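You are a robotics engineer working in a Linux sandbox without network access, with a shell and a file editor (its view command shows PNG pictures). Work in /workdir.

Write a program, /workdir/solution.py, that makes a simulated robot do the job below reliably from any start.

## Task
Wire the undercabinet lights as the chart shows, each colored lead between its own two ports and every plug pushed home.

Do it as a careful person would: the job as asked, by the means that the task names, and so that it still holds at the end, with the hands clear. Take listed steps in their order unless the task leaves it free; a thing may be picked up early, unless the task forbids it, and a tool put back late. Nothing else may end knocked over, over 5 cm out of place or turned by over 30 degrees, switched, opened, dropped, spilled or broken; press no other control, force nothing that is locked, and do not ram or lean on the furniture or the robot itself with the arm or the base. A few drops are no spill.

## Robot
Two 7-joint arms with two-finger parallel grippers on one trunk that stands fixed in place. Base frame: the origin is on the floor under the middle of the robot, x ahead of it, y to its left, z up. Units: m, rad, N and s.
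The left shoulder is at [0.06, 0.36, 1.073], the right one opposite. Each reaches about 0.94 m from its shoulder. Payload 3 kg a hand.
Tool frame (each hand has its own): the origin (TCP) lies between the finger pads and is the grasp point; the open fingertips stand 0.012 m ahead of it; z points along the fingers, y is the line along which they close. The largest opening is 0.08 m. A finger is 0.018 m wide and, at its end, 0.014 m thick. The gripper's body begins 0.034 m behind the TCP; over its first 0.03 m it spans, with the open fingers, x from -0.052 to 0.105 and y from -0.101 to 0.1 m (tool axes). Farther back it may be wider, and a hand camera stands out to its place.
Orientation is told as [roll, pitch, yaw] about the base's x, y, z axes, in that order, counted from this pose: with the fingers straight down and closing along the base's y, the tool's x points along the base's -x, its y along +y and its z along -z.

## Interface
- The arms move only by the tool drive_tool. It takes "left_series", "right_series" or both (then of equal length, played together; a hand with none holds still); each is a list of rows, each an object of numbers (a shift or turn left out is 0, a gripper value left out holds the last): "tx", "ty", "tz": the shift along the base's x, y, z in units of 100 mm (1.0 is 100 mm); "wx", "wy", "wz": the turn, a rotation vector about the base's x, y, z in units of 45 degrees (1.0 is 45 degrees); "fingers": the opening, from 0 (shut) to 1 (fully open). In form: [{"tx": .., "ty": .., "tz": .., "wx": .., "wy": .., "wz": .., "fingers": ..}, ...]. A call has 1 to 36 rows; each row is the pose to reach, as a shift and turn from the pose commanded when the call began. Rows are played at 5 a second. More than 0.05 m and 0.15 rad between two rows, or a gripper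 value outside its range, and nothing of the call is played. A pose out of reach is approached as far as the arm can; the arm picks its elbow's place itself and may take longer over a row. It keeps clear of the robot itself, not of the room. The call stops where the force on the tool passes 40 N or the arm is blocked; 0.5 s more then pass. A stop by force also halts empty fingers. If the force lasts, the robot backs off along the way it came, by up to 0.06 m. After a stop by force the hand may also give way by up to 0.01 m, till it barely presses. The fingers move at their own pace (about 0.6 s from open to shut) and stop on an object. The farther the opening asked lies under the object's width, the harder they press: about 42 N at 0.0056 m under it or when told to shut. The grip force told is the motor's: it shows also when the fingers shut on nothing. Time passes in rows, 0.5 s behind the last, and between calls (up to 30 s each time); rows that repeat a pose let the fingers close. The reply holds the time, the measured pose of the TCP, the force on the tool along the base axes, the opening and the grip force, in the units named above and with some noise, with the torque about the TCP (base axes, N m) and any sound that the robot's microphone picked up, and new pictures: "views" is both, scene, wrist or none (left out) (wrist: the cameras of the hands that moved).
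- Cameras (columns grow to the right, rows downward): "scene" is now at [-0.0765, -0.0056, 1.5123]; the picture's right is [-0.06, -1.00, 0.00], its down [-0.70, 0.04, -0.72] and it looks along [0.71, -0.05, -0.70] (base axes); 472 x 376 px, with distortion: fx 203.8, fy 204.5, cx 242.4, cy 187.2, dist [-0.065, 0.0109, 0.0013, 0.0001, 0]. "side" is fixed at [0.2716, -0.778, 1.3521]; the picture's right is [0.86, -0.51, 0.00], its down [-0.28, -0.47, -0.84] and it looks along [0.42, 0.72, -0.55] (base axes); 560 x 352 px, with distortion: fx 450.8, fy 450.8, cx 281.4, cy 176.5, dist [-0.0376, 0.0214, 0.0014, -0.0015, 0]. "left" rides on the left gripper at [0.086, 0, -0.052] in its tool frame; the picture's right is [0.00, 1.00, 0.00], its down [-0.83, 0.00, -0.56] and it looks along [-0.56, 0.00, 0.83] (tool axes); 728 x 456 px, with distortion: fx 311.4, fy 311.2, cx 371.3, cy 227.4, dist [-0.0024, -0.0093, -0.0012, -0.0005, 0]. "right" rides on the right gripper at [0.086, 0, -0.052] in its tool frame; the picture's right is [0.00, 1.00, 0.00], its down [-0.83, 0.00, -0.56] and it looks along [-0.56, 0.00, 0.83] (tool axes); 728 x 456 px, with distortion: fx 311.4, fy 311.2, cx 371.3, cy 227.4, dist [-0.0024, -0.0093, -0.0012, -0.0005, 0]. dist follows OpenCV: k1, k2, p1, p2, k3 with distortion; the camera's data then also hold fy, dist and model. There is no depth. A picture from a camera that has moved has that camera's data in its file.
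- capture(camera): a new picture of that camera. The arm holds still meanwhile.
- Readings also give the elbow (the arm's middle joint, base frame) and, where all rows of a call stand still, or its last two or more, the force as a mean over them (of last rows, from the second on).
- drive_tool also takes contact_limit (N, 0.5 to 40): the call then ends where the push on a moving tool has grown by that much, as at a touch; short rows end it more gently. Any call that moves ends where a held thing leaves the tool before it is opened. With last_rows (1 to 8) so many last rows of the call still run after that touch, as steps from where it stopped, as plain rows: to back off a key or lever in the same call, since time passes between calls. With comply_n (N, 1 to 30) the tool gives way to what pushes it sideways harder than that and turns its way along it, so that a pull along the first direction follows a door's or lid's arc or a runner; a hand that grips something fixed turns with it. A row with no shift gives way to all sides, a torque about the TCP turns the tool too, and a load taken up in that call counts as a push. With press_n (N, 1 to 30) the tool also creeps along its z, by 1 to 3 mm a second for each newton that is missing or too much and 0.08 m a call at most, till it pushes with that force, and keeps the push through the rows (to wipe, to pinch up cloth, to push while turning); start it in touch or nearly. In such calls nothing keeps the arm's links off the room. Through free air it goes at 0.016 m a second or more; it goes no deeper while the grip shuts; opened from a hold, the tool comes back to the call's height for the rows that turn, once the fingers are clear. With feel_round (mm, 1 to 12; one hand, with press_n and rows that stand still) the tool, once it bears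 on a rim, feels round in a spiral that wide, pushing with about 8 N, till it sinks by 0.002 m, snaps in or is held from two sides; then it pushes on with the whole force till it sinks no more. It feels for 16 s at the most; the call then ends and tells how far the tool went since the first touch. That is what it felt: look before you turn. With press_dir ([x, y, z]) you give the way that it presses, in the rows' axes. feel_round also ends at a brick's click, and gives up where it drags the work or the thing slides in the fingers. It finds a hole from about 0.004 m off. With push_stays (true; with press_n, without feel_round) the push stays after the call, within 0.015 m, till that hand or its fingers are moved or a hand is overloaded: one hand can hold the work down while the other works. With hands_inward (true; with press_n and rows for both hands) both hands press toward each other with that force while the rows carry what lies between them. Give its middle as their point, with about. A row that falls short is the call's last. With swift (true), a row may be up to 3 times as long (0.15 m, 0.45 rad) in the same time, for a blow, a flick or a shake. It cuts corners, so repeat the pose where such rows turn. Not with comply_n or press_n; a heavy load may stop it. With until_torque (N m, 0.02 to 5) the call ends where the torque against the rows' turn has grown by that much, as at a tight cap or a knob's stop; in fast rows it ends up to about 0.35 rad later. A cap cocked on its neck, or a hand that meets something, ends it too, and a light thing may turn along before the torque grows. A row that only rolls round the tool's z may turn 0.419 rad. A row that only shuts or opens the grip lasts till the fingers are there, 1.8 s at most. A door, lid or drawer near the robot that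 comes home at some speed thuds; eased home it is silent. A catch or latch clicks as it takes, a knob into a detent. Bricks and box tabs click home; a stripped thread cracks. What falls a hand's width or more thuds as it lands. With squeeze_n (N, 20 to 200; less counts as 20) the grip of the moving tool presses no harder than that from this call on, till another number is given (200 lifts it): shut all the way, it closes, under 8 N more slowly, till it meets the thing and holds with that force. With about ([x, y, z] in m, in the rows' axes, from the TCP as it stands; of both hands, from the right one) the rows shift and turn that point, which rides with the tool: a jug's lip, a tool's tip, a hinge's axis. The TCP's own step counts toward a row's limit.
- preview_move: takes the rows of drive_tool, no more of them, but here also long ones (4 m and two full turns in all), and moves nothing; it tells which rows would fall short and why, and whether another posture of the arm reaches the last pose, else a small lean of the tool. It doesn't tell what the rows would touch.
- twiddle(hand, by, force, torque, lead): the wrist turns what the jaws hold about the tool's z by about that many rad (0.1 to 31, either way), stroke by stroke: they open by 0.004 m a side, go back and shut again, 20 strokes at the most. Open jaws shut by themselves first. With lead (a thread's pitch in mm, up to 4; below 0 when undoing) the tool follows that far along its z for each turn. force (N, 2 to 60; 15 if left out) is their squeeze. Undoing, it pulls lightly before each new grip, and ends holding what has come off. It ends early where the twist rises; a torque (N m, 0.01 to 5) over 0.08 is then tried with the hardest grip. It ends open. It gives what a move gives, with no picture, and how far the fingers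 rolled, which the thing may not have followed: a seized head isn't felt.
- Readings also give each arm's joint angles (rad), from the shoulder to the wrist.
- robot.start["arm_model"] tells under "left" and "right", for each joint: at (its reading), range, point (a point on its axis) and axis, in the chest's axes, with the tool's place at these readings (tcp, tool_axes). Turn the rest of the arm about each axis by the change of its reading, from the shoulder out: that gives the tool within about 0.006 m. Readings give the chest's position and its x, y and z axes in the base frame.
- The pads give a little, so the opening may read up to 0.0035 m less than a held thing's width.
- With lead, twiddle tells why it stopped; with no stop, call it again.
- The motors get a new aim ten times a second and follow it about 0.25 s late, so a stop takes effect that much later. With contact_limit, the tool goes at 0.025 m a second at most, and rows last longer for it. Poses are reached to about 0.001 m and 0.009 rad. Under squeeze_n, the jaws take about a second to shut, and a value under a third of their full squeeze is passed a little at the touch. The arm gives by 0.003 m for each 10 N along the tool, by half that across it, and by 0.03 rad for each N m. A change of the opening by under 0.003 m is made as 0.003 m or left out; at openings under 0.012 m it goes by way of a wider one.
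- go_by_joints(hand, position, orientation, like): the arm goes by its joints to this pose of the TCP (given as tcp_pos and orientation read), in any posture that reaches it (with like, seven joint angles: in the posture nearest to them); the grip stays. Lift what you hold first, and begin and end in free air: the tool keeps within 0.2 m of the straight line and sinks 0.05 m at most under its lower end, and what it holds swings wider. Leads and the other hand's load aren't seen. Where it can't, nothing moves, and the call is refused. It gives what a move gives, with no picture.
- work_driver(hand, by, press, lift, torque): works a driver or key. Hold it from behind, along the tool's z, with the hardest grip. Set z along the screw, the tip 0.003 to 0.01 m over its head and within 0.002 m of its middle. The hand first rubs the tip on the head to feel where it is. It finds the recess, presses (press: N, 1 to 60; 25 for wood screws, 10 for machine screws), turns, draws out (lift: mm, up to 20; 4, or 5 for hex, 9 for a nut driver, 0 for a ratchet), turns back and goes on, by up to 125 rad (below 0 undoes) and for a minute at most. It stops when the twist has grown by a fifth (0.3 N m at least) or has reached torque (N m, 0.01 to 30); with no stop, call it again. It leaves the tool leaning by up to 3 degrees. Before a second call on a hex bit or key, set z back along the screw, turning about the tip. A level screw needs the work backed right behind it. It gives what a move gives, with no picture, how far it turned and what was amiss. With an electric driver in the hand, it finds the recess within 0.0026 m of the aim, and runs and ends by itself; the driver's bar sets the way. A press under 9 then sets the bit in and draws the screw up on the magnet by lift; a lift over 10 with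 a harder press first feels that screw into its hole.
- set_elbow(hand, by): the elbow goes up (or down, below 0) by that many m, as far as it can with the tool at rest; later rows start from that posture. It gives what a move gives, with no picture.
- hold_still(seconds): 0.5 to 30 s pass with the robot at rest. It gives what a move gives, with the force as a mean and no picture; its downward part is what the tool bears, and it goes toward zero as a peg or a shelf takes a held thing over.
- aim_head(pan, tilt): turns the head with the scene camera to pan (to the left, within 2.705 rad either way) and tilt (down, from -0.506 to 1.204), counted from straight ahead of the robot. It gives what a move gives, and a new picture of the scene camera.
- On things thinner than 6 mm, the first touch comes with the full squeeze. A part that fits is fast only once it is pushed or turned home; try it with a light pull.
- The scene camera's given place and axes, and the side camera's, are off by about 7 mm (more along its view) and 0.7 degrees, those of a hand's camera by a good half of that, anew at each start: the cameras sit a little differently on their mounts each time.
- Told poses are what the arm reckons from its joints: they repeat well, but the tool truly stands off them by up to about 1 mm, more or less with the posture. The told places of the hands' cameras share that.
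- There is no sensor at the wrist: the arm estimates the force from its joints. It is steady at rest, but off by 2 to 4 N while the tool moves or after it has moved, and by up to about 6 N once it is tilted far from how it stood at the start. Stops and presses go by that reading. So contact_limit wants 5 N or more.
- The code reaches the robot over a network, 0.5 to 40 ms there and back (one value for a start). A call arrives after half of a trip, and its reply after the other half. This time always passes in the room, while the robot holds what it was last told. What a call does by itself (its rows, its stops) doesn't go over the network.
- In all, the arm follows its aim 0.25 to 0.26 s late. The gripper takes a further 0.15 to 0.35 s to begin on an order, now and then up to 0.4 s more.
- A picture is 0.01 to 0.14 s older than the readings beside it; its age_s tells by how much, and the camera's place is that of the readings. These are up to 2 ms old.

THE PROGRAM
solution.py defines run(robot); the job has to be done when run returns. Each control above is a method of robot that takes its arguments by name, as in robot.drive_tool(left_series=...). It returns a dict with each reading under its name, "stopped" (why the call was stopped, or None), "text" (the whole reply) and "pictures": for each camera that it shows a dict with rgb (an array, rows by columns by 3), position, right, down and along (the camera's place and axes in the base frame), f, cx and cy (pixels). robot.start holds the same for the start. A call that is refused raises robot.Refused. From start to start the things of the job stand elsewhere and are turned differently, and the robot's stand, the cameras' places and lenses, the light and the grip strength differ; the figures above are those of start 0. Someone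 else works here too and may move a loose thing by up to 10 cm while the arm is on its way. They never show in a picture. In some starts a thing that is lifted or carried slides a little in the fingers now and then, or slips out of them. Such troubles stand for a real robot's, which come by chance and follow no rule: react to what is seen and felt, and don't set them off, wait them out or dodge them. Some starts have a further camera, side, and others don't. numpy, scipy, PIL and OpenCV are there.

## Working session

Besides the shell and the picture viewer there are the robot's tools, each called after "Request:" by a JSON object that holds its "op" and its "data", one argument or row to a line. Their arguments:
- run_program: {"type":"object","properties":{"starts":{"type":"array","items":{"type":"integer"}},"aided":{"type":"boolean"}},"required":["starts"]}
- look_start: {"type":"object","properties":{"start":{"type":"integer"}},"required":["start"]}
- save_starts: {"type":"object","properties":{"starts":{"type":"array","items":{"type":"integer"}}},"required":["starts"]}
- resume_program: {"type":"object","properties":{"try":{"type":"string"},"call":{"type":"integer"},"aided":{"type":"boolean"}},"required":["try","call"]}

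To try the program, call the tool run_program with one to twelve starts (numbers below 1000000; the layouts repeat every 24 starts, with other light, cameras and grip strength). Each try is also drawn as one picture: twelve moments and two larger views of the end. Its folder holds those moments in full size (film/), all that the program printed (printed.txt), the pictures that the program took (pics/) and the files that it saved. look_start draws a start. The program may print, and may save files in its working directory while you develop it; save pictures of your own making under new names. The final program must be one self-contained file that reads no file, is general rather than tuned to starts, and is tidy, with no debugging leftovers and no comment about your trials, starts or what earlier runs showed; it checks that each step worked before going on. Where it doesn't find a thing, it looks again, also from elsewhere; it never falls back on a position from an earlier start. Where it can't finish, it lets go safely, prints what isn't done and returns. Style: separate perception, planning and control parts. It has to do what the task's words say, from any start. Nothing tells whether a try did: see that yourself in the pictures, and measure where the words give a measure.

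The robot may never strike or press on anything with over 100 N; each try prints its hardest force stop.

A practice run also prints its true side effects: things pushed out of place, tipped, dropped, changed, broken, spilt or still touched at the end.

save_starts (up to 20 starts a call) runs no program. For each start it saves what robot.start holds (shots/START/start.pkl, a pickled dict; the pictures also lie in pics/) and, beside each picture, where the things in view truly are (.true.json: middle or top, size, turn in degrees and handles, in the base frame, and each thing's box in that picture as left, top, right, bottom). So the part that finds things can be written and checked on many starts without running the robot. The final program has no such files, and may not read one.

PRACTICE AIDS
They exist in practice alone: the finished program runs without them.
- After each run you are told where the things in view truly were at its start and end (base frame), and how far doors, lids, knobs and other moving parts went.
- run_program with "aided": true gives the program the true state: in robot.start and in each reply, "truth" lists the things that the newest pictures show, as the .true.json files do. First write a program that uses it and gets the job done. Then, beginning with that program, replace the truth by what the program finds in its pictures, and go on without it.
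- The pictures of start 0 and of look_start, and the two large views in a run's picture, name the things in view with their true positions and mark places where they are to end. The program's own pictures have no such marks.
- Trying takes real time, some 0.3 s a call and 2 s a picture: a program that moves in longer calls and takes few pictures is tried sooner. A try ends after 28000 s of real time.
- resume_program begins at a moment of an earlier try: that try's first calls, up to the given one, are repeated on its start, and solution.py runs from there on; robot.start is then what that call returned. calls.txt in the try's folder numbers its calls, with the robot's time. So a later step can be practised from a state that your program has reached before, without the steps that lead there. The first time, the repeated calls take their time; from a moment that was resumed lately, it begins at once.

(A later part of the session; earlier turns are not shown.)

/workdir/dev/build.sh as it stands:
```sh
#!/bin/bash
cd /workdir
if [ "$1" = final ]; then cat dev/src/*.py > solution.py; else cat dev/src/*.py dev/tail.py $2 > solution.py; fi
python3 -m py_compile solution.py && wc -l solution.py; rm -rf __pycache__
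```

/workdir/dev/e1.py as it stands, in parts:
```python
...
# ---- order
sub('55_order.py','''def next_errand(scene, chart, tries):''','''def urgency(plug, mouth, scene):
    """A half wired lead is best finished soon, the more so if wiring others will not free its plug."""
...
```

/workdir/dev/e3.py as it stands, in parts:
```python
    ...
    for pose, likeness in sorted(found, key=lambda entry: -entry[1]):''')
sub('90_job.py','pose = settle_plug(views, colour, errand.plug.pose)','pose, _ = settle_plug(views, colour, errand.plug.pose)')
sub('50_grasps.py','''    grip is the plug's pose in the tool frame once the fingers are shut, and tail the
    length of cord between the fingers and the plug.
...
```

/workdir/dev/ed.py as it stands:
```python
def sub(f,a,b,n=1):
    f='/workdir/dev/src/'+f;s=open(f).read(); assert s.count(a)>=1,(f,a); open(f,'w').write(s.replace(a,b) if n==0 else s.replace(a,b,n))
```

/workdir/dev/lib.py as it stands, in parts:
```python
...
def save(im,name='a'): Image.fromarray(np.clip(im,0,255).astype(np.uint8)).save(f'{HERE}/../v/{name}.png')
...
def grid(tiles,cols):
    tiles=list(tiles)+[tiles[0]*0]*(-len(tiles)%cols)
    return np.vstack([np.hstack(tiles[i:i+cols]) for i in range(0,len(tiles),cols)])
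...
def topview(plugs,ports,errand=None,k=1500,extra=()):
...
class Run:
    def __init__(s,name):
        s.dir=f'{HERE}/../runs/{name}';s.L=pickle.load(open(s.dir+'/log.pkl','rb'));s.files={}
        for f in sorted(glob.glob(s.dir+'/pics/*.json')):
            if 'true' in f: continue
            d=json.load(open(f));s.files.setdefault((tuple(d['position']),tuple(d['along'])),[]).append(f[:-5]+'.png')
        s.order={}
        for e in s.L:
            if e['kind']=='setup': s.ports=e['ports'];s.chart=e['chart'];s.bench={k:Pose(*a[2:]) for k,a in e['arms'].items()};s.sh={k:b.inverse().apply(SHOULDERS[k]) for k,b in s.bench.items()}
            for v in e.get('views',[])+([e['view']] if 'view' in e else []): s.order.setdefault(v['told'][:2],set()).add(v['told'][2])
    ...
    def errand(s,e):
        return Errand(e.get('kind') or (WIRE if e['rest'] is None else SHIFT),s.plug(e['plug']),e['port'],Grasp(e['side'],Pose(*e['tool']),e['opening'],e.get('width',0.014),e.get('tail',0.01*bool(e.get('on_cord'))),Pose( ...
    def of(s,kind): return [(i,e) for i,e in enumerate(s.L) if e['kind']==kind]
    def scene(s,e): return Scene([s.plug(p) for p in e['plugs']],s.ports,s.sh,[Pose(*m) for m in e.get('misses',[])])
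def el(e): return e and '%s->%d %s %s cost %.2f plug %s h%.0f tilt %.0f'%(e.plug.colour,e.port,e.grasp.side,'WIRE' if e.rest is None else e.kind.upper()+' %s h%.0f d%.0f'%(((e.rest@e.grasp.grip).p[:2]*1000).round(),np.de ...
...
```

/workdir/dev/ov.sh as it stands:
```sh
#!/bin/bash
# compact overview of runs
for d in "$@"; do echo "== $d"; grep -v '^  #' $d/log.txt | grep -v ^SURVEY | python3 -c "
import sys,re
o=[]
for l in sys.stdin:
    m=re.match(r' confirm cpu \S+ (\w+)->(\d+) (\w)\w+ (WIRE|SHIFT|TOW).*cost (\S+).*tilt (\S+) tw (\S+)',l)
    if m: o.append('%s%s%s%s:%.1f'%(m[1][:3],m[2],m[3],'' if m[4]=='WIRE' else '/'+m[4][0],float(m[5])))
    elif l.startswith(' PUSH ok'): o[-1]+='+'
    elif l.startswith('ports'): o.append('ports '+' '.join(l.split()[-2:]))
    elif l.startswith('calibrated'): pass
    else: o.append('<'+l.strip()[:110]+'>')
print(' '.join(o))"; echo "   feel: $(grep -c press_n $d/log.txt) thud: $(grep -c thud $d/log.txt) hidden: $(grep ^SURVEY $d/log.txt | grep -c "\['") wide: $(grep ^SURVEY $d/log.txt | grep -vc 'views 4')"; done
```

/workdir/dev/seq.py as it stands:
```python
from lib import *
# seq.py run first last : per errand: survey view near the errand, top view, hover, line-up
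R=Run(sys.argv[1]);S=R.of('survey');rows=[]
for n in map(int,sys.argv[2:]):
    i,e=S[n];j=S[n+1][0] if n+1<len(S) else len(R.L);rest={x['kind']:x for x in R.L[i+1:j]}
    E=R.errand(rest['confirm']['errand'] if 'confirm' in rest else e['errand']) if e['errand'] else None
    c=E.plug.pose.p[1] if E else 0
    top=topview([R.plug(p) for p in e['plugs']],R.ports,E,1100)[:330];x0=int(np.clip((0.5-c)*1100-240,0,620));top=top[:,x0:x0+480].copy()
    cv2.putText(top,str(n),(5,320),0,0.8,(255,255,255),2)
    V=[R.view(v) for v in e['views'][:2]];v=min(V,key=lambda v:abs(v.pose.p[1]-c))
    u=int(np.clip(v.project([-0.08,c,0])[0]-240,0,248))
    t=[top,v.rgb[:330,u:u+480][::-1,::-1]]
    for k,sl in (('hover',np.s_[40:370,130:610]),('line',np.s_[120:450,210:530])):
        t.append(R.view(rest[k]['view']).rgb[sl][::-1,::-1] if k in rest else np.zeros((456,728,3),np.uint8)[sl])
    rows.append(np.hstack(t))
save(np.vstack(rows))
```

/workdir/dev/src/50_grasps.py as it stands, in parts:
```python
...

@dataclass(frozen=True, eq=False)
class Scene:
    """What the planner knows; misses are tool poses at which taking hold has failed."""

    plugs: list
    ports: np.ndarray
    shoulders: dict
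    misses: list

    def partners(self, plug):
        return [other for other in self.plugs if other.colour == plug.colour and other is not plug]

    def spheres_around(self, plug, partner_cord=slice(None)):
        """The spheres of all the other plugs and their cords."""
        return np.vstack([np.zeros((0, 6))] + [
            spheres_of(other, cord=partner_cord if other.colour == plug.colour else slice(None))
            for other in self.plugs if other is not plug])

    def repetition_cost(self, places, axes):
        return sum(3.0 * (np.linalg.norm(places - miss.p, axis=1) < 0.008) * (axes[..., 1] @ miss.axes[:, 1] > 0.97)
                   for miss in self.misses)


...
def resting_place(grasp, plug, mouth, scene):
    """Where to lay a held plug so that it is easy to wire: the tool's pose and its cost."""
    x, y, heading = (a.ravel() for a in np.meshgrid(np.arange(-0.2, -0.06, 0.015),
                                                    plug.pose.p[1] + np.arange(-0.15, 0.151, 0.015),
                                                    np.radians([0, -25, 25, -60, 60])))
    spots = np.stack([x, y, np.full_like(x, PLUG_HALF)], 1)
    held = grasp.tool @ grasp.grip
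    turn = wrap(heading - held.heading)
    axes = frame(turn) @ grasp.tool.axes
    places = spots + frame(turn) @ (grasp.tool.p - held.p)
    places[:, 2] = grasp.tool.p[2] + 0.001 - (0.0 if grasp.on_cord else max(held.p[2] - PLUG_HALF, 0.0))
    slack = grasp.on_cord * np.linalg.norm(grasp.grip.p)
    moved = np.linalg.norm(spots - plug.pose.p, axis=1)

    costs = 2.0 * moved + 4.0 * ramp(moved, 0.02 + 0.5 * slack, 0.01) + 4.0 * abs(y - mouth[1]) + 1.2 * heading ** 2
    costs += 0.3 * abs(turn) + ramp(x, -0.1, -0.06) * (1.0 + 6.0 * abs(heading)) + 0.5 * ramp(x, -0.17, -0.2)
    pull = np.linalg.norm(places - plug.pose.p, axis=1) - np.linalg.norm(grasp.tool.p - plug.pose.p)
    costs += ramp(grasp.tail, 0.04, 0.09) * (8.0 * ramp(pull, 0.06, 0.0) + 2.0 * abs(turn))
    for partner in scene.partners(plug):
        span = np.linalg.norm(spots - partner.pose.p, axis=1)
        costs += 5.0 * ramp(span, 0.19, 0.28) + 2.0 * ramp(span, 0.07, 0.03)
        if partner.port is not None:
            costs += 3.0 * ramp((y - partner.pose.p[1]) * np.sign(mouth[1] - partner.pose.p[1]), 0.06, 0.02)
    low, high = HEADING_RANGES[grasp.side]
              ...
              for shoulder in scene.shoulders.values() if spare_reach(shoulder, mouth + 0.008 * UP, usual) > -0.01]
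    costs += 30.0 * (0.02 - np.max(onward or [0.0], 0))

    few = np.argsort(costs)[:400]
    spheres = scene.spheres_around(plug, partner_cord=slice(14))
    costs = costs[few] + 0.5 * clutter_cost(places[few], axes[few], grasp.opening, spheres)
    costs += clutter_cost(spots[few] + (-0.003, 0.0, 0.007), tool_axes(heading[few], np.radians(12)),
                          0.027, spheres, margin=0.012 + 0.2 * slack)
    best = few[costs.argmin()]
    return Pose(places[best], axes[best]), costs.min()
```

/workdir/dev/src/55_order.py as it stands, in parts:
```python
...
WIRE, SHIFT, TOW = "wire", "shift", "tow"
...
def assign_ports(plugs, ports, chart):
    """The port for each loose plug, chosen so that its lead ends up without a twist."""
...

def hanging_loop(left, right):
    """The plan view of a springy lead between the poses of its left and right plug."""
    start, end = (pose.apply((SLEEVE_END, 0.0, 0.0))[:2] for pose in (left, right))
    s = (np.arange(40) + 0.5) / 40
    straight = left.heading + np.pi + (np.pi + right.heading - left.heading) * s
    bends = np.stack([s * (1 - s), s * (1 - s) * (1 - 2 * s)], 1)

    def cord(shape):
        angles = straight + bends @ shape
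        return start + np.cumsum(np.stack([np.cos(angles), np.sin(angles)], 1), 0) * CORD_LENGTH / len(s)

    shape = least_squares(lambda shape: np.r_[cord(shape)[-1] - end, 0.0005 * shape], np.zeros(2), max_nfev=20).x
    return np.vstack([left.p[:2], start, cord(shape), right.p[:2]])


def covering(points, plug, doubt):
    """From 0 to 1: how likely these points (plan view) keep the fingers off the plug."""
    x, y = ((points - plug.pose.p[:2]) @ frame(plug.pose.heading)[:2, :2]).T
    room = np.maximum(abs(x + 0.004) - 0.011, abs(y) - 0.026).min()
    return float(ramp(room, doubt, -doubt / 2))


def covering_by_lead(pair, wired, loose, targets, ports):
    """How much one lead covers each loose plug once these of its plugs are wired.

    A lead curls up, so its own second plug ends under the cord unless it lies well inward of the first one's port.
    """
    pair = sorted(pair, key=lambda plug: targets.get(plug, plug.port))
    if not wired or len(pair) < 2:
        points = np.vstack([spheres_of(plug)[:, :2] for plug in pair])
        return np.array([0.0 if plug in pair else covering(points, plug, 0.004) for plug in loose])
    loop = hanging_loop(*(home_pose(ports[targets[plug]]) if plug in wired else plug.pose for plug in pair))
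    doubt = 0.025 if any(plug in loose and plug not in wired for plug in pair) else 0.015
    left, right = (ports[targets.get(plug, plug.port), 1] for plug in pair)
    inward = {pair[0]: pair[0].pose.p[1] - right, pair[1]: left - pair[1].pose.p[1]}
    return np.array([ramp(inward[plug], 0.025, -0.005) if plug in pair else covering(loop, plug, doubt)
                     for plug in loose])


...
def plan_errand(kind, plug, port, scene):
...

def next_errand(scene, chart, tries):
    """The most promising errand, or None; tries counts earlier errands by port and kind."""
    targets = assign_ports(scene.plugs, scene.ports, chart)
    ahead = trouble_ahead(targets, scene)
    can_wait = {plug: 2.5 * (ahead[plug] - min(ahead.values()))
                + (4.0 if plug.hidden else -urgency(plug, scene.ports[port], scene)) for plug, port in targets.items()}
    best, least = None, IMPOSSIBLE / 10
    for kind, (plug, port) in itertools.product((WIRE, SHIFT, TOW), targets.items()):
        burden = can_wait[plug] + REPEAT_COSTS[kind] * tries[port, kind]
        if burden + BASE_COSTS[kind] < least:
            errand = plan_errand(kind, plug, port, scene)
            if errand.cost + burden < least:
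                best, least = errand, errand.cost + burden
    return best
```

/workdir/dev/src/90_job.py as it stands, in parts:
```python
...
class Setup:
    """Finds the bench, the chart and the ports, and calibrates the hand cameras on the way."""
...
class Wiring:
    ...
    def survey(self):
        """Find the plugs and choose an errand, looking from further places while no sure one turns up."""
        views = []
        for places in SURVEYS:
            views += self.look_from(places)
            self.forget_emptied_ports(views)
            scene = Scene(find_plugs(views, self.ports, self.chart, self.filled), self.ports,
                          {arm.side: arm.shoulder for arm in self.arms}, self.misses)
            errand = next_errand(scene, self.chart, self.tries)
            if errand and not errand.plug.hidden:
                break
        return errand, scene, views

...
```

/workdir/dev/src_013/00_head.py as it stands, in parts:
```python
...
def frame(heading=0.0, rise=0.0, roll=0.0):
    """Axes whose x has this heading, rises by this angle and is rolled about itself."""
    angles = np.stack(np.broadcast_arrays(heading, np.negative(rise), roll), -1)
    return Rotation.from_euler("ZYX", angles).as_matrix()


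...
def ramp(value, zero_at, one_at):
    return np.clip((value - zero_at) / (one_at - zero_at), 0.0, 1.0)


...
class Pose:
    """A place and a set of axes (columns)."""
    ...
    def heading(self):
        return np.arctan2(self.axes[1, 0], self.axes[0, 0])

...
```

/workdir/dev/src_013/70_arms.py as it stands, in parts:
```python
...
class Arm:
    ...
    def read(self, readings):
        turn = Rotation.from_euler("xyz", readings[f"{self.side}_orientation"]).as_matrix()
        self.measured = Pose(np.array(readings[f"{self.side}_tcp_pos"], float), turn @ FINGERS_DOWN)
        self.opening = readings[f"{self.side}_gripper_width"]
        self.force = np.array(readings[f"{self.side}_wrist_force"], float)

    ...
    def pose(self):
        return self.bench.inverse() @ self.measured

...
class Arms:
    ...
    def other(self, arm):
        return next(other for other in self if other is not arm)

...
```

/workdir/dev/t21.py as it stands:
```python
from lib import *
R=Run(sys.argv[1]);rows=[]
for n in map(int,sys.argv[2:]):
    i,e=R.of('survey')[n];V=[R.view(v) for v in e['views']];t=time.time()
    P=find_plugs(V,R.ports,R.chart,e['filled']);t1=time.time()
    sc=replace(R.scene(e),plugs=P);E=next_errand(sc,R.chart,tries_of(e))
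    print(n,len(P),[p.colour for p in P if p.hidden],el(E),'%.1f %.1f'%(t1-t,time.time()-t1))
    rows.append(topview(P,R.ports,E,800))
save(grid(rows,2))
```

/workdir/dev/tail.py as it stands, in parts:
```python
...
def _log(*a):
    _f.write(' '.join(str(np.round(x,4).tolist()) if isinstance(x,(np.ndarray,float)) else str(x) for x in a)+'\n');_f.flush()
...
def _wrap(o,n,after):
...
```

View /workdir/v/a.png

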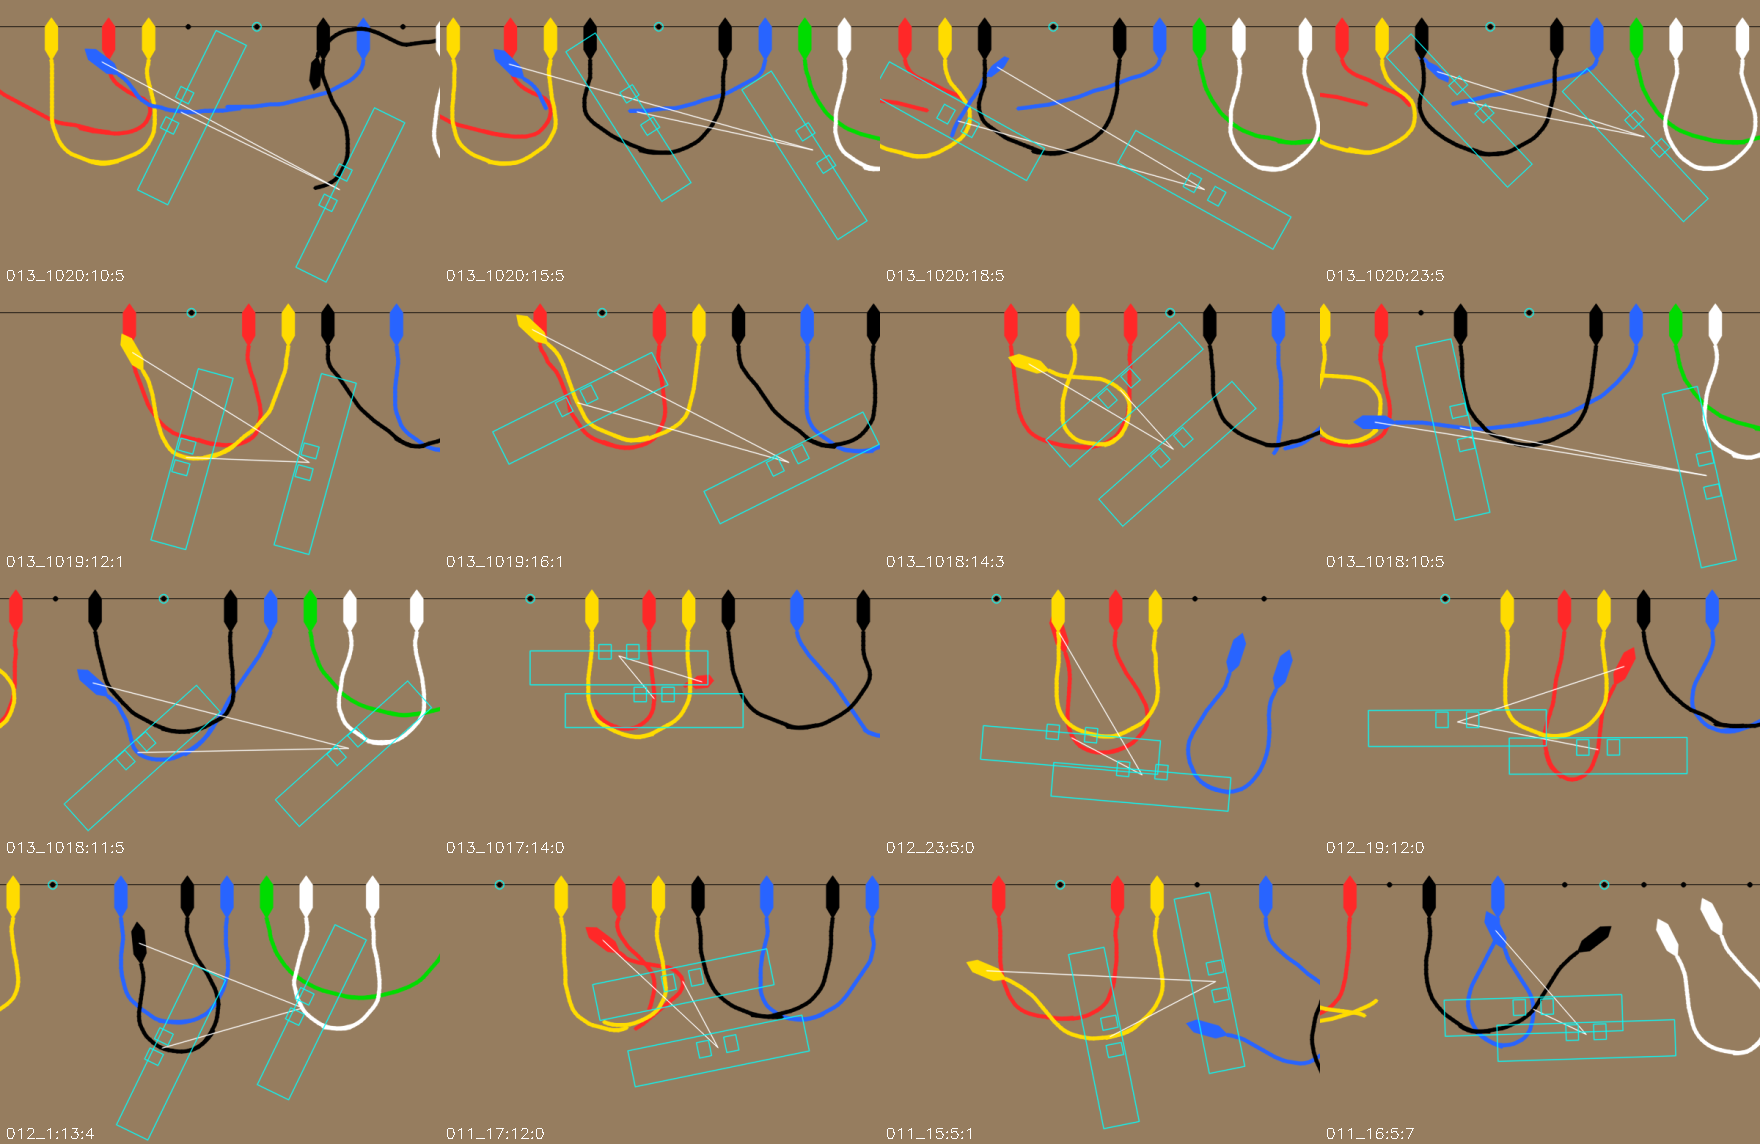

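```bash
cd /workdir/dev; cat > /tmp/e.py <<'EOF'
from ed import sub
f='55_order.py'
s=open('src/'+f).read()
a=s.index('def hanging_loop');b=s.index('def covering_by_lead')
old=s[a:b];sub(f,old,'')
loop=old[:old.index('def covering')]
sub('50_grasps.py','''@dataclass(frozen=True, eq=False)
class Scene:''',loop+'''def covering(points, places, headings, doubt):
    """From 0 to 1: how likely these points (plan view) keep the fingers off plugs that lie so."""
    x, y = np.moveaxis((points - places[..., None, :2]) @ frame(headings)[..., :2, :2], -1, 0)
    room = np.maximum(abs(x + 0.004) - 0.011, abs(y) - 0.026).min(-1, initial=1.0)
    return ramp(room, doubt, -doubt / 2)


@dataclass(frozen=True, eq=False)
class Scene:''')
sub('50_grasps.py','''    ports: np.ndarray
    shoulders: dict''','''    ports: np.ndarray
    chart: list
    shoulders: dict''')
sub('50_grasps.py','''    def repetition_cost(self''','''    def cords_to_come(self, plug):
        """The plan view of where the other unfinished leads will hang."""
        unfinished = {other.colour for other in self.plugs if other.port is None} - {plug.colour}
        return np.vstack([np.zeros((0, 2))] + [
            hanging_loop(*map(home_pose, self.ports[np.array(self.chart) == colour])) for colour in unfinished])

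    def repetition_cost(self''')
sub('50_grasps.py','''    best = few[costs.argmin()]
    return Pose(places[best], axes[best]), costs.min()''','''    costs += 3.0 * covering(scene.cords_to_come(plug), spots[few], heading[few], 0.02)
    best = few[costs.argmin()]
    return Pose(places[best], axes[best]), costs.min()''')
sub(f,'covering(points, plug, 0.004) for plug in loose])','covering(points, plug.pose.p, plug.pose.heading, 0.004)\n                         for plug in loose])')
sub(f,'''    return np.array([ramp(inward[plug], 0.025, -0.005) if plug in pair else covering(loop, plug, doubt)
                     for plug in loose])''','''    return np.array([ramp(inward[plug], 0.025, -0.005) if plug in pair
                     else covering(loop, plug.pose.p, plug.pose.heading, doubt) for plug in loose])''')
sub(f,'any(plug in loose and plug not in wired for plug in pair)','any(plug in targets and plug not in wired for plug in pair)')
sub(f,'''def next_errand(scene, chart, tries):''','''def making_way(errand, targets, scene, tries):
    """A shift that takes a loose plug from where this errand's cord would come to lie on it, or None."""
    pair = [errand.plug, *scene.partners(errand.plug)]

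    def covered(plug):
        return covering_by_lead(pair, {errand.plug}, [plug], targets, scene.ports)[0]

    for plug, port in targets.items():
        if plug not in pair and not tries[port, SHIFT] and covered(plug) > 0.5:
            shift = plan_errand(SHIFT, plug, port, scene)
            if shift.cost < 5.0 and covered(replace(plug, pose=shift.rest @ shift.grasp.grip)) < 0.3:
                return shift
    return None


def next_errand(scene, tries):''')
sub(f,'assign_ports(scene.plugs, scene.ports, chart)\n    ahead','assign_ports(scene.plugs, scene.ports, scene.chart)\n    ahead')
sub(f,'''                best, least = errand, errand.cost + burden
    return best''','''                best, least = errand, errand.cost + burden
    if best and best.kind == WIRE:
        return making_way(best, targets, scene, tries) or best
    return best''')
sub('90_job.py','''self.filled), self.ports,
                          {arm''','''self.filled), self.ports, self.chart,
                          {arm''')
sub('90_job.py','next_errand(scene, self.chart, self.tries)','next_errand(scene, self.tries)')
s=open('lib.py').read().replace("s.ports,s.sh,[Pose","s.ports,s.chart,s.sh,[Pose");open('lib.py','w').write(s)
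s=open('t21.py').read().replace("next_errand(sc,R.chart,","next_errand(sc,");open('t21.py','w').write(s)
EOF
PYTHONPATH=. python /tmp/e.py; cat > t45.py <<'EOF'
from lib import *
from multiprocessing import Pool
def one(name):
    R=Run(name);S=R.of('survey');rows=[]
    for n,(i,e) in enumerate(S):
        E=e['errand']
        if not E or E['rest'] is not None: continue
        sc=replace(R.scene(e),misses=[]);T=assign_ports(sc.plugs,R.ports,R.chart)
        me=[p for p,q in T.items() if q==E['port']]
        if not me: continue
        pair=[me[0],*sc.partners(me[0])]
        cov=lambda p:covering_by_lead(pair,{me[0]},[p],T,R.ports)[0]
        for p,q in T.items():
            if p in pair or cov(p)<=0.5: continue
            sh=plan_errand(SHIFT,p,q,sc)
            c2=cov(replace(p,pose=sh.rest@sh.grasp.grip)) if sh.grasp else 9
            ne=sum(1 for _,x in S[n:] if x['errand'] and x['errand']['port']==q)
            tv=topview(sc.plugs,R.ports,sh if sh.grasp else None,1200,extra=[np.c_[sc.cords_to_come(p),0*sc.cords_to_come(p)[:,0]][k:k+43] for k in range(0,len(sc.cords_to_come(p)),43)]);c=np.clip(int((0.5-p.pose.p[1])*1200),240,960)
            tv=cv2.resize(tv[:340,c-240:c+240],(352,250),interpolation=cv2.INTER_AREA)
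            lab='%s:%d %s%d>%s%d'%(name[:3]+'_'+name[9:],n,me[0].colour[:3],E['port'],p.colour[:3],q);cv2.putText(tv,lab,(5,244),0,0.45,(255,255,255),1)
            rows.append((lab+' cov %.1f shift %.1f tail %.0f after %.1f errands %d'%(cov(p),sh.cost,sh.grasp.tail*1000 if sh.grasp else 0,c2,ne),tv,sh.cost<5 and c2<.3))
    return rows
names=[os.path.basename(d) for d in sorted(glob.glob('../runs/01[23]_*')) if os.path.exists(d+'/log.pkl')]
with Pool(2) as P: rows=sum(P.map(one,names),[])
for r in rows: print(r[0],'*' if r[2] else '')
save(grid([r[1] for r in rows if r[2]][:25],5))
EOF
OMP_NUM_THREADS=1 python t45.py
```

```text
012_0:6 red0>yel3 cov 0.5 shift 3.3 tail 0 after 0.0 errands 1 *
012_0:8 whi10>gre8 cov 0.9 shift 4.6 tail 45 after 0.0 errands 2 *
012_0:9 whi9>gre8 cov 1.0 shift 5.4 tail 55 after 0.0 errands 2 
012_1:1 gre8>whi10 cov 1.0 shift 2.2 tail 0 after 0.0 errands 2 *
012_1:4 red0>yel1 cov 0.6 shift 3.1 tail 0 after 0.2 errands 2 *
012_1:11 blu5>bla4 cov 0.6 shift 2.2 tail 0 after 0.0 errands 3 *
012_18:3 red0>yel1 cov 1.0 shift 2.8 tail 0 after 0.0 errands 3 *
012_19:3 blu5>bla4 cov 0.9 shift 3.6 tail 25 after 0.0 errands 1 *
012_19:3 blu5>bla6 cov 0.5 shift 3.1 tail 5 after 0.0 errands 1 *
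012_20:0 red2>blu7 cov 0.9 shift 2.5 tail 0 after 0.0 errands 1 *
012_20:1 blu7>bla6 cov 0.7 shift 3.1 tail 0 after 0.9 errands 2 
012_20:2 blu5>bla6 cov 0.7 shift 9.4 tail 5 after 0.0 errands 2 
012_21:3 whi9>gre8 cov 0.5 shift 6.1 tail 65 after 0.0 errands 1 
012_21:10 bla4>blu5 cov 1.0 shift 2.8 tail 0 after 0.0 errands 2 *
012_23:4 yel1>red0 cov 0.8 shift 2.4 tail 0 after 0.0 errands 3 *
012_23:8 bla4>whi9 cov 0.8 shift 4.4 tail 55 after 0.0 errands 1 *
013_1010:1 gre8>whi10 cov 1.0 shift 2.1 tail 0 after 0.0 errands 5 *
013_1010:8 bla6>blu7 cov 0.8 shift 3.7 tail 5 after 0.7 errands 1 
013_1010:11 red0>yel1 cov 0.9 shift 2.2 tail 0 after 0.9 errands 2 
013_1011:0 blu5>bla4 cov 0.6 shift 2.5 tail 0 after 0.4 errands 1 
013_1011:1 bla6>blu7 cov 0.9 shift 5.2 tail 0 after 0.7 errands 1 
013_1011:11 red0>yel1 cov 1.0 shift 3.3 tail 0 after 0.0 errands 2 *
013_1012:1 blu5>bla4 cov 0.6 shift 2.5 tail 0 after 0.0 errands 1 *
013_1012:1 blu5>bla6 cov 0.6 shift 2.2 tail 0 after 0.0 errands 2 *
013_1012:7 gre11>whi10 cov 0.8 shift 5.6 tail 0 after 0.9 errands 1 
013_1013:0 red0>yel1 cov 0.5 shift 2.2 tail 0 after 0.3 errands 2 
013_1013:0 red0>yel3 cov 0.9 shift 2.4 tail 0 after 0.7 errands 1 
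013_1014:2 red2>yel3 cov 1.0 shift 2.2 tail 0 after 0.0 errands 2 *
013_1015:8 red0>yel1 cov 1.0 shift 3.4 tail 0 after 0.0 errands 2 *
013_1015:11 blu7>bla6 cov 1.0 shift 2.6 tail 0 after 0.0 errands 2 *
013_1016:7 bla4>blu7 cov 0.9 shift 2.3 tail 0 after 0.8 errands 1 
013_1016:9 gre8>bla6 cov 0.5 shift 9.5 tail 15 after 0.0 errands 2 
013_1017:0 blu7>red2 cov 0.7 shift 6.0 tail 0 after 0.0 errands 1 
013_1017:0 blu7>bla4 cov 1.0 shift 2.3 tail 0 after 0.6 errands 1 
013_1017:2 blu5>bla4 cov 0.7 shift 5.1 tail 65 after 0.0 errands 1 
013_1017:3 yel3>red0 cov 0.5 shift 3.5 tail 0 after 0.0 errands 7 *
013_1017:4 yel1>red0 cov 1.0 shift 7.0 tail 65 after 0.5 errands 7 
013_1017:6 bla4>whi9 cov 0.5 shift 3.9 tail 0 after 0.0 errands 1 *
013_1018:0 whi9>bla6 cov 0.7 shift 2.4 tail 0 after 0.1 errands 1 *
013_1018:5 red0>yel3 cov 0.8 shift 4.3 tail 0 after 0.2 errands 4 *
013_1019:4 red0>yel1 cov 1.0 shift 2.3 tail 0 after 0.0 errands 7 *
013_1020:2 yel1>red0 cov 0.6 shift 2.4 tail 0 after 0.0 errands 2 *
013_1020:6 whi9>gre8 cov 0.6 shift 9.6 tail 25 after 0.0 errands 2 
013_1021:0 blu5>bla4 cov 0.8 shift 2.2 tail 0 after 0.8 errands 2 
013_1021:5 gre8>whi9 cov 0.9 shift 2.3 tail 0 after 0.2 errands 2 *
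013_1021:6 gre11>whi9 cov 1.0 shift 7.0 tail 25 after 0.0 errands 2 
013_1021:11 yel3>red0 cov 0.8 shift 1000.0 tail 0 after 9.0 errands 2 
```

View /workdir/v/a.png

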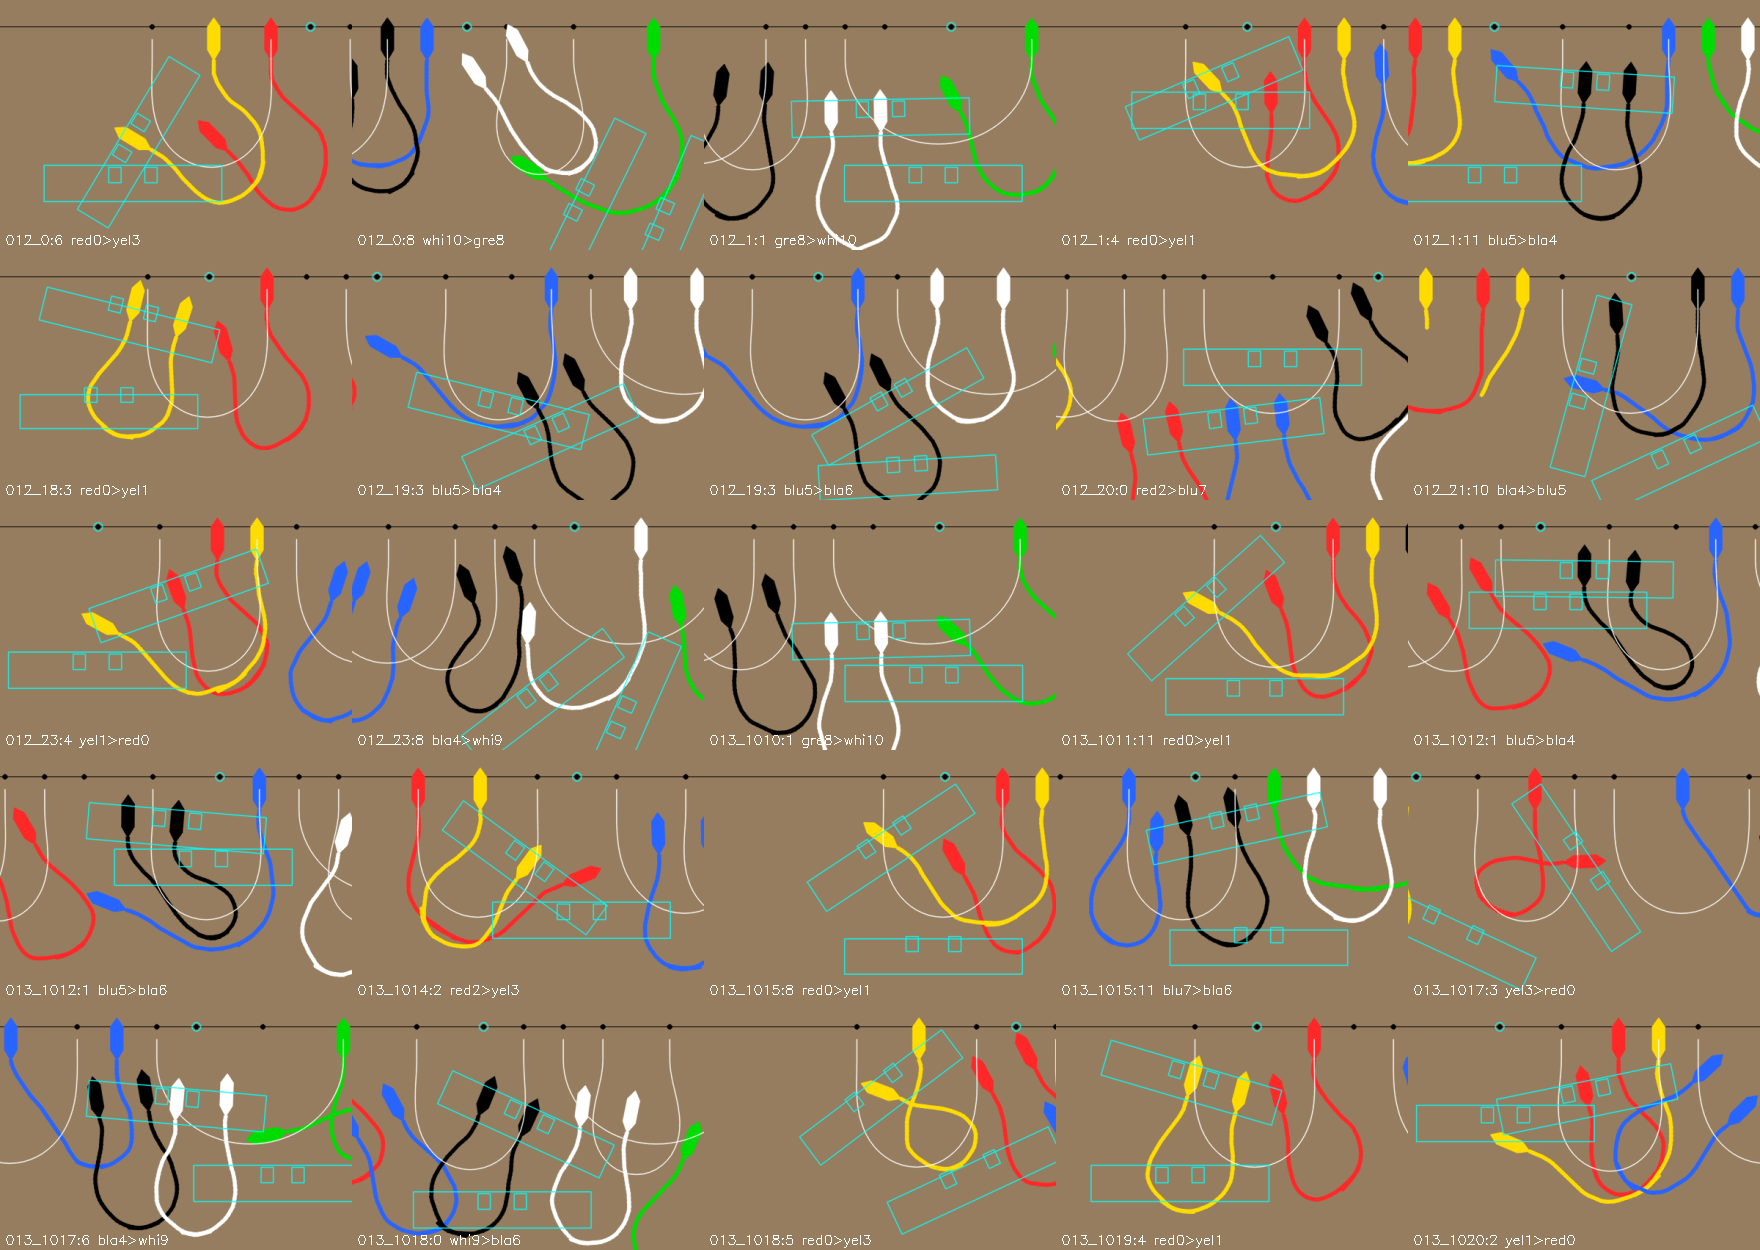

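```bash
cd /workdir/dev; python - <<'EOF'
from ed import sub
sub('50_grasps.py','costs += 3.0 * covering(','costs += 4.0 * covering(')
sub('50_grasps.py','np.meshgrid(np.arange(-0.2, -0.06, 0.015),','np.meshgrid(np.arange(-0.185, -0.06, 0.015),')
sub('50_grasps.py','0.5 * ramp(x, -0.17, -0.2)','0.5 * ramp(x, -0.155, -0.185)')
EOF
cat > mkresume.py <<'EOF'
from lib import *
# mkresume.py run:survey ... -> resume.py (appended to the dev build)
D=[]
for a in sys.argv[1:]:
    name,k=a.split(':');R=Run(name.replace('_','_start'));e=R.of('survey')[int(k)][1];s=R.of('setup')[0][1]
    D.append(dict(t=e['t'],ports=s['ports'].tolist(),chart=list(s['chart']),arms={k:[x.tolist() for x in v] for k,v in s['arms'].items()},filled=sorted(e['filled'])))
    print(a,'call',e['call'],'t',e['t'],[l.strip()[:60] for l in open(R.dir+'/calls.txt') if l.split() and l.split()[0].rstrip(':.')==str(e['call'])])
open('resume.py','w').write('_D=%r\n'%D+'''
_d=[None]
def _pc(j):
    d=_d[0]=min(_D,key=lambda d:abs(d['t']-j.arms.robot.start['time_s']));_log('RESUME',d['t'],j.arms.robot.start['time_s'])
    for a in j.arms:
        v=list(map(np.array,d['arms'][a.side]));a.mount=Pose(*v[:2]);a.bench=Pose(*v[2:])
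    return np.array(d['ports']),d['chart']
Setup.__init__=lambda j,arms:setattr(j,'arms',arms)
Setup.ports_and_chart=_pc;_wrap(Setup,'ports_and_chart',_a_ports)
_wrap(Wiring,'__init__',lambda r,t,j,*a:j.filled.update(_d[0]['filled']))
MOST_ERRANDS=12
''')
EOF
python mkresume.py 013_1020:15 013_1020:18 013_1019:12 013_1018:14; ./build.sh x dev/resume.py; head -5 ../runs/013_start1020/calls.txt
```

```text
013_1020:15 call 206 t 468.2 ['206 468.2 s drive_tool']
013_1020:18 call 240 t 546.0 ['240 546.0 s drive_tool']
013_1019:12 call 179 t 403.1 ['179 403.1 s drive_tool']
013_1018:14 call 197 t 435.8 ['197 435.8 s drive_tool']
1854 solution.py
1 1.6 s drive_tool
2 3.3 s drive_tool
3 4.9 s drive_tool
4 6.6 s drive_tool
5 10.4 s drive_tool
```

Request:
{"op": "resume_program", "data": {
  "try": "013_start1020",
  "call": 240
}}

```text
start 1020: the program ran to its end; ended at 698 s after 67 calls; force stops 0; side effects: none; picture: runs/014_start1020/film.png
truly, at the start (base frame, m): yellow lead middle [0.594, 0.098, 0.743]; yellow plug middle [0.662, 0.17, 0.747], turned -59.0 degrees; yellow plug middle [0.69, 0.122, 0.747], turned -59.0 degrees; red lead middle [0.655, 0.009, 0.744]; red plug middle [0.727, 0.071, 0.747], turned -71.0 degrees; red plug middle [0.758, 0.02, 0.747], turned -67.0 degrees; blue lead middle [0.655, -0.019, 0.744]; blue plug middle [0.747, -0.066, 0.747], turned -131.0 degrees; blue plug middle [0.704, -0.101, 0.747], turned -130.0 degrees; black lead middle [0.641, -0.265, 0.743]; black plug middle [0.725, -0.21, 0.747], turned -72.0 degrees; black plug middle [0.742, -0.268, 0.747], turned -76.0 degrees; white lead middle [0.624, -0.361, 0.744]; white plug middle [0.738, -0.36, 0.747], turned -98.0 degrees; white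 plug middle [0.694, -0.392, 0.748], turned -90.0 degrees; green lead middle [0.609, -0.447, 0.744]
truly, at the end (base frame, m): yellow lead middle [0.695, 0.04, 0.757]; yellow plug middle [0.786, 0.104, 0.775], turned -89.0 degrees; yellow plug middle [0.785, -0.006, 0.775], turned -88.0 degrees; red lead middle [0.723, 0.055, 0.767]; red plug middle [0.785, 0.174, 0.775], turned -87.0 degrees; red plug middle [0.785, 0.039, 0.775], turned -87.0 degrees; blue lead middle [0.705, -0.212, 0.793]; blue plug middle [0.786, -0.128, 0.775], turned 90.0 degrees; blue plug middle [0.785, -0.25, 0.775], turned -88.0 degrees; black lead middle [0.697, -0.125, 0.759]; black plug middle [0.785, -0.05, 0.774], turned -90.0 degrees; black plug middle [0.786, -0.204, 0.775], turned -90.0 degrees; white lead middle [0.693, -0.378, 0.758]; white plug middle [0.786, -0.339, 0.775], turned -90.0 degrees; white plug middle [0.785, -0.414, 0.775], turned -90.0 degrees; green lead middle [0.703, -0.4, 0.763]
All plugs are home.
```

```bash
cd /workdir/dev; ./ov.sh ../runs/014*; grep "SURVEY" ../runs/014_start1020/log.txt | cut -c1-240; python seq.py 014_start1020 0 1 2 3
```

```text
== ../runs/014_start1020
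<RESUME 546.0 546.0> ports 0.0345 ryrykbkbgwwg blu5r/S:3.6 <!! set_down Setback the lead is caught> blu5r/T:8.0 <!! set_down Setback the lead is caught> blu5r/T:4.8 <!! set_down Setback the lead is caught> blu5r/T:5.8 blu5r:0.3+ <INSPECT [0.6, 0.4, -0.1, 0.9, -0.6, 0.1, -4.9, 0.4, -0.1, -0.4, -0.1, 0.1]> <END 698.0>
   feel: 0 thud: 0 hidden: 1 wide: 1
SURVEY 0 cpu 1.2 views 4 plugs 12  filled [0, 1, 2, 3, 4, 6, 7, 8, 9, 10, 11] blue->5 right SHIFT [-80.0, 29.4, 20.2] h0 r-49 cost 3.66 plug [-46.2, 89.4, 19.2] h-53 r-49 open 18 tilt 55 tw 0 grip [-31.5, -5.0, 34.1]
SURVEY 1 cpu 1.1 views 4 plugs 12  filled [0, 1, 2, 3, 4, 6, 7, 8, 9, 10, 11] blue->5 right TOW tail 170 from [-82.  42.  21.] to [-110. -158.   36.] cost 7.92 plug [-35.7, 94.3, 19.6] h-117 r5 open 30 tilt 21 tw 32 grip [39.1, 50.7, -22.2]
SURVEY 2 cpu 1.3 views 4 plugs 12  filled [0, 1, 2, 3, 4, 6, 7, 8, 9, 10, 11] blue->5 right TOW tail 84 from [-108.   44.   14.] to [-185. -156.   29.] cost 4.77 plug [-89.0, 143.7, 24.7] h62 r-2 open 18 tilt 14 tw 0 grip [-93.7, 40.6, 8.5]
SURVEY 3 cpu 5.2 views 12 plugs 12 ['blue'] filled [0, 1, 2, 3, 4, 6, 7, 8, 9, 10, 11] blue->5 right TOW tail 170 from [-123.   -9.   27.] to [-110. -149.   42.] cost 5.70 plug [-71.3, 160.4, 9.4] h63 r0 open 18 tilt -0 tw 0 grip [36.5, 174
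SURVEY 4 cpu 0.8 views 4 plugs 12  filled [0, 1, 2, 3, 4, 6, 7, 8, 9, 10, 11] blue->5 right WIRE cost 0.33 plug [-108.3, 4.0, 6.9] h21 r-0 open 27 tilt 12 tw 0 grip [-1.7, -0.0, 8.4]
```

View /workdir/v/a.png

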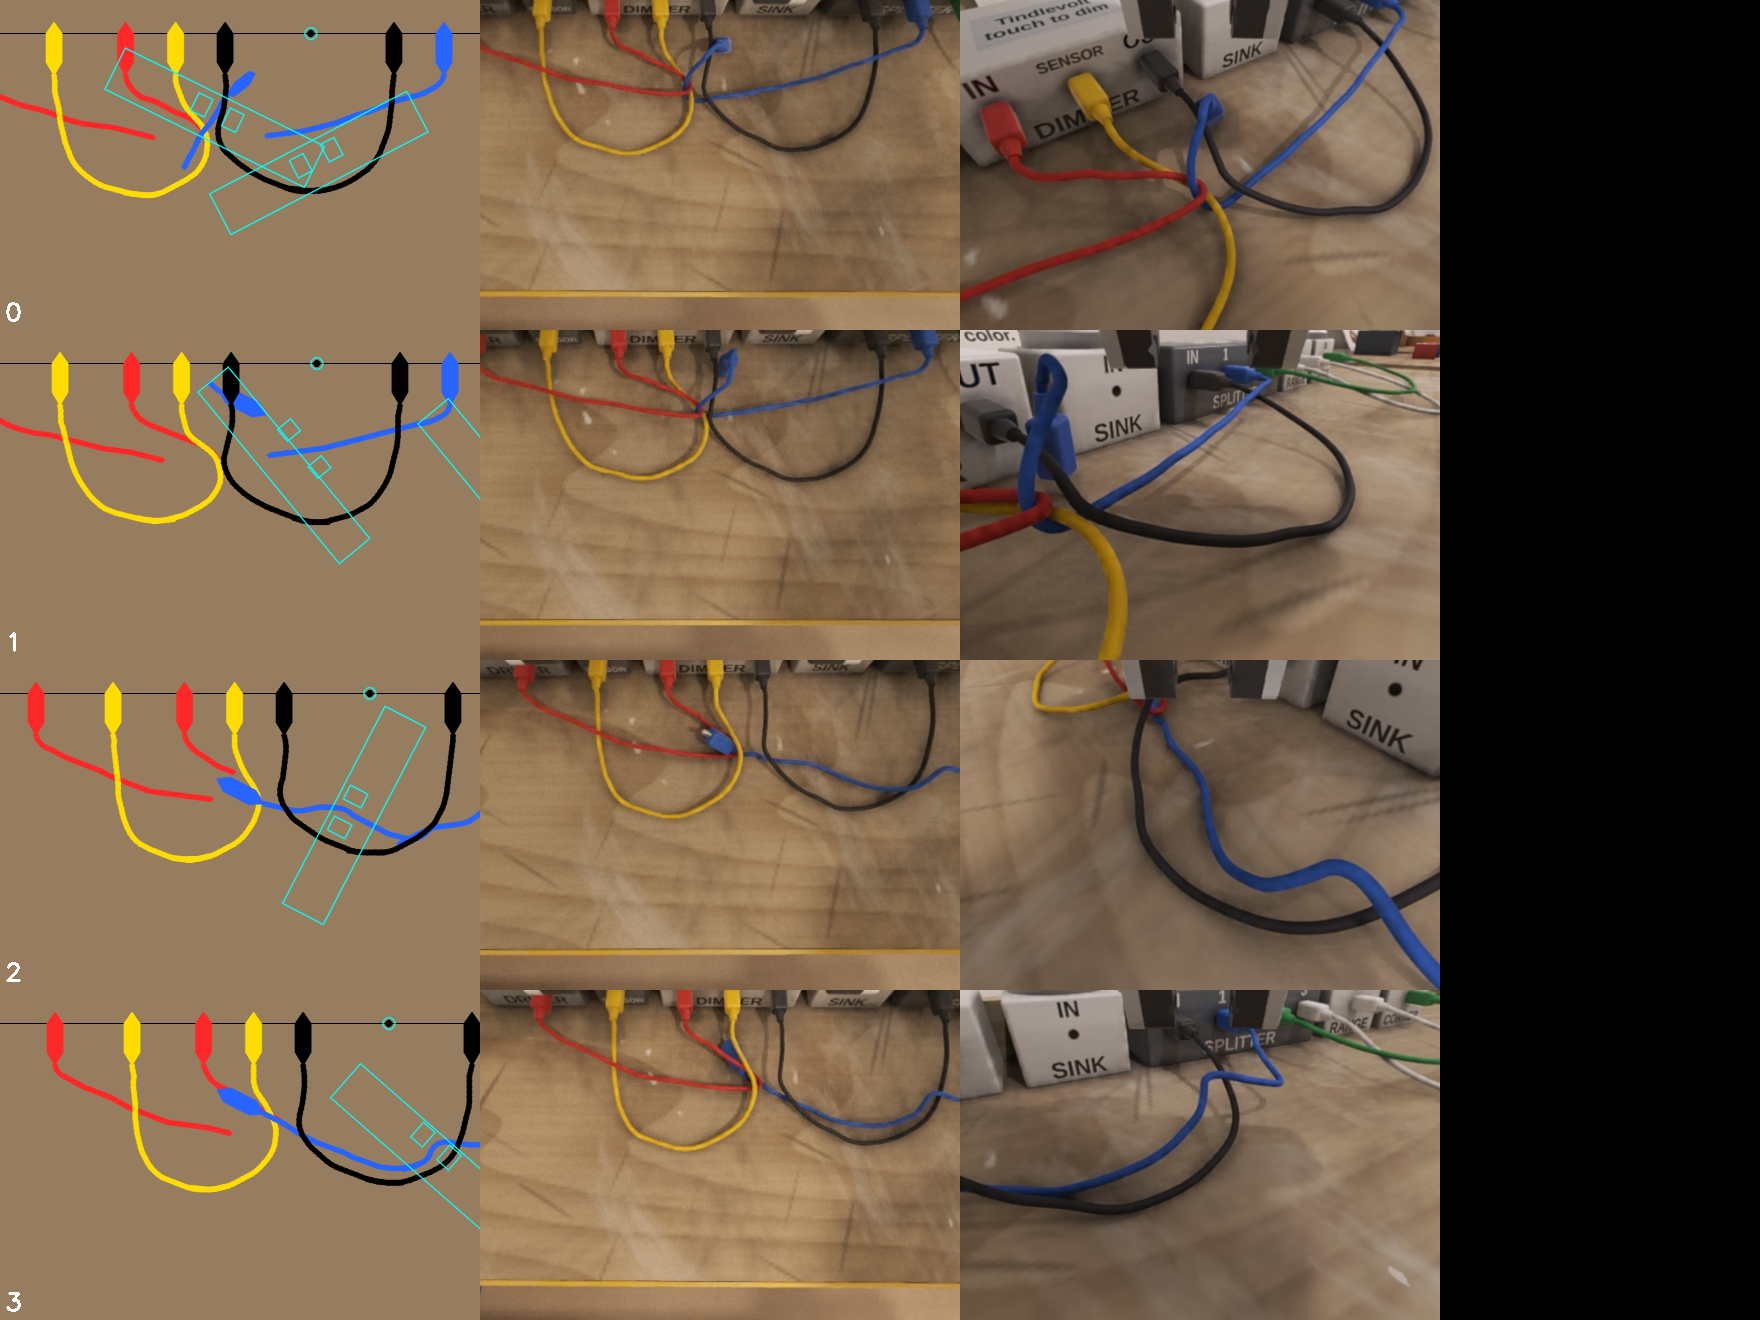

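```bash
cd /workdir/dev; rm -rf src_015; cp -r src src_015; ./build.sh
```

```text
1842 solution.py
```

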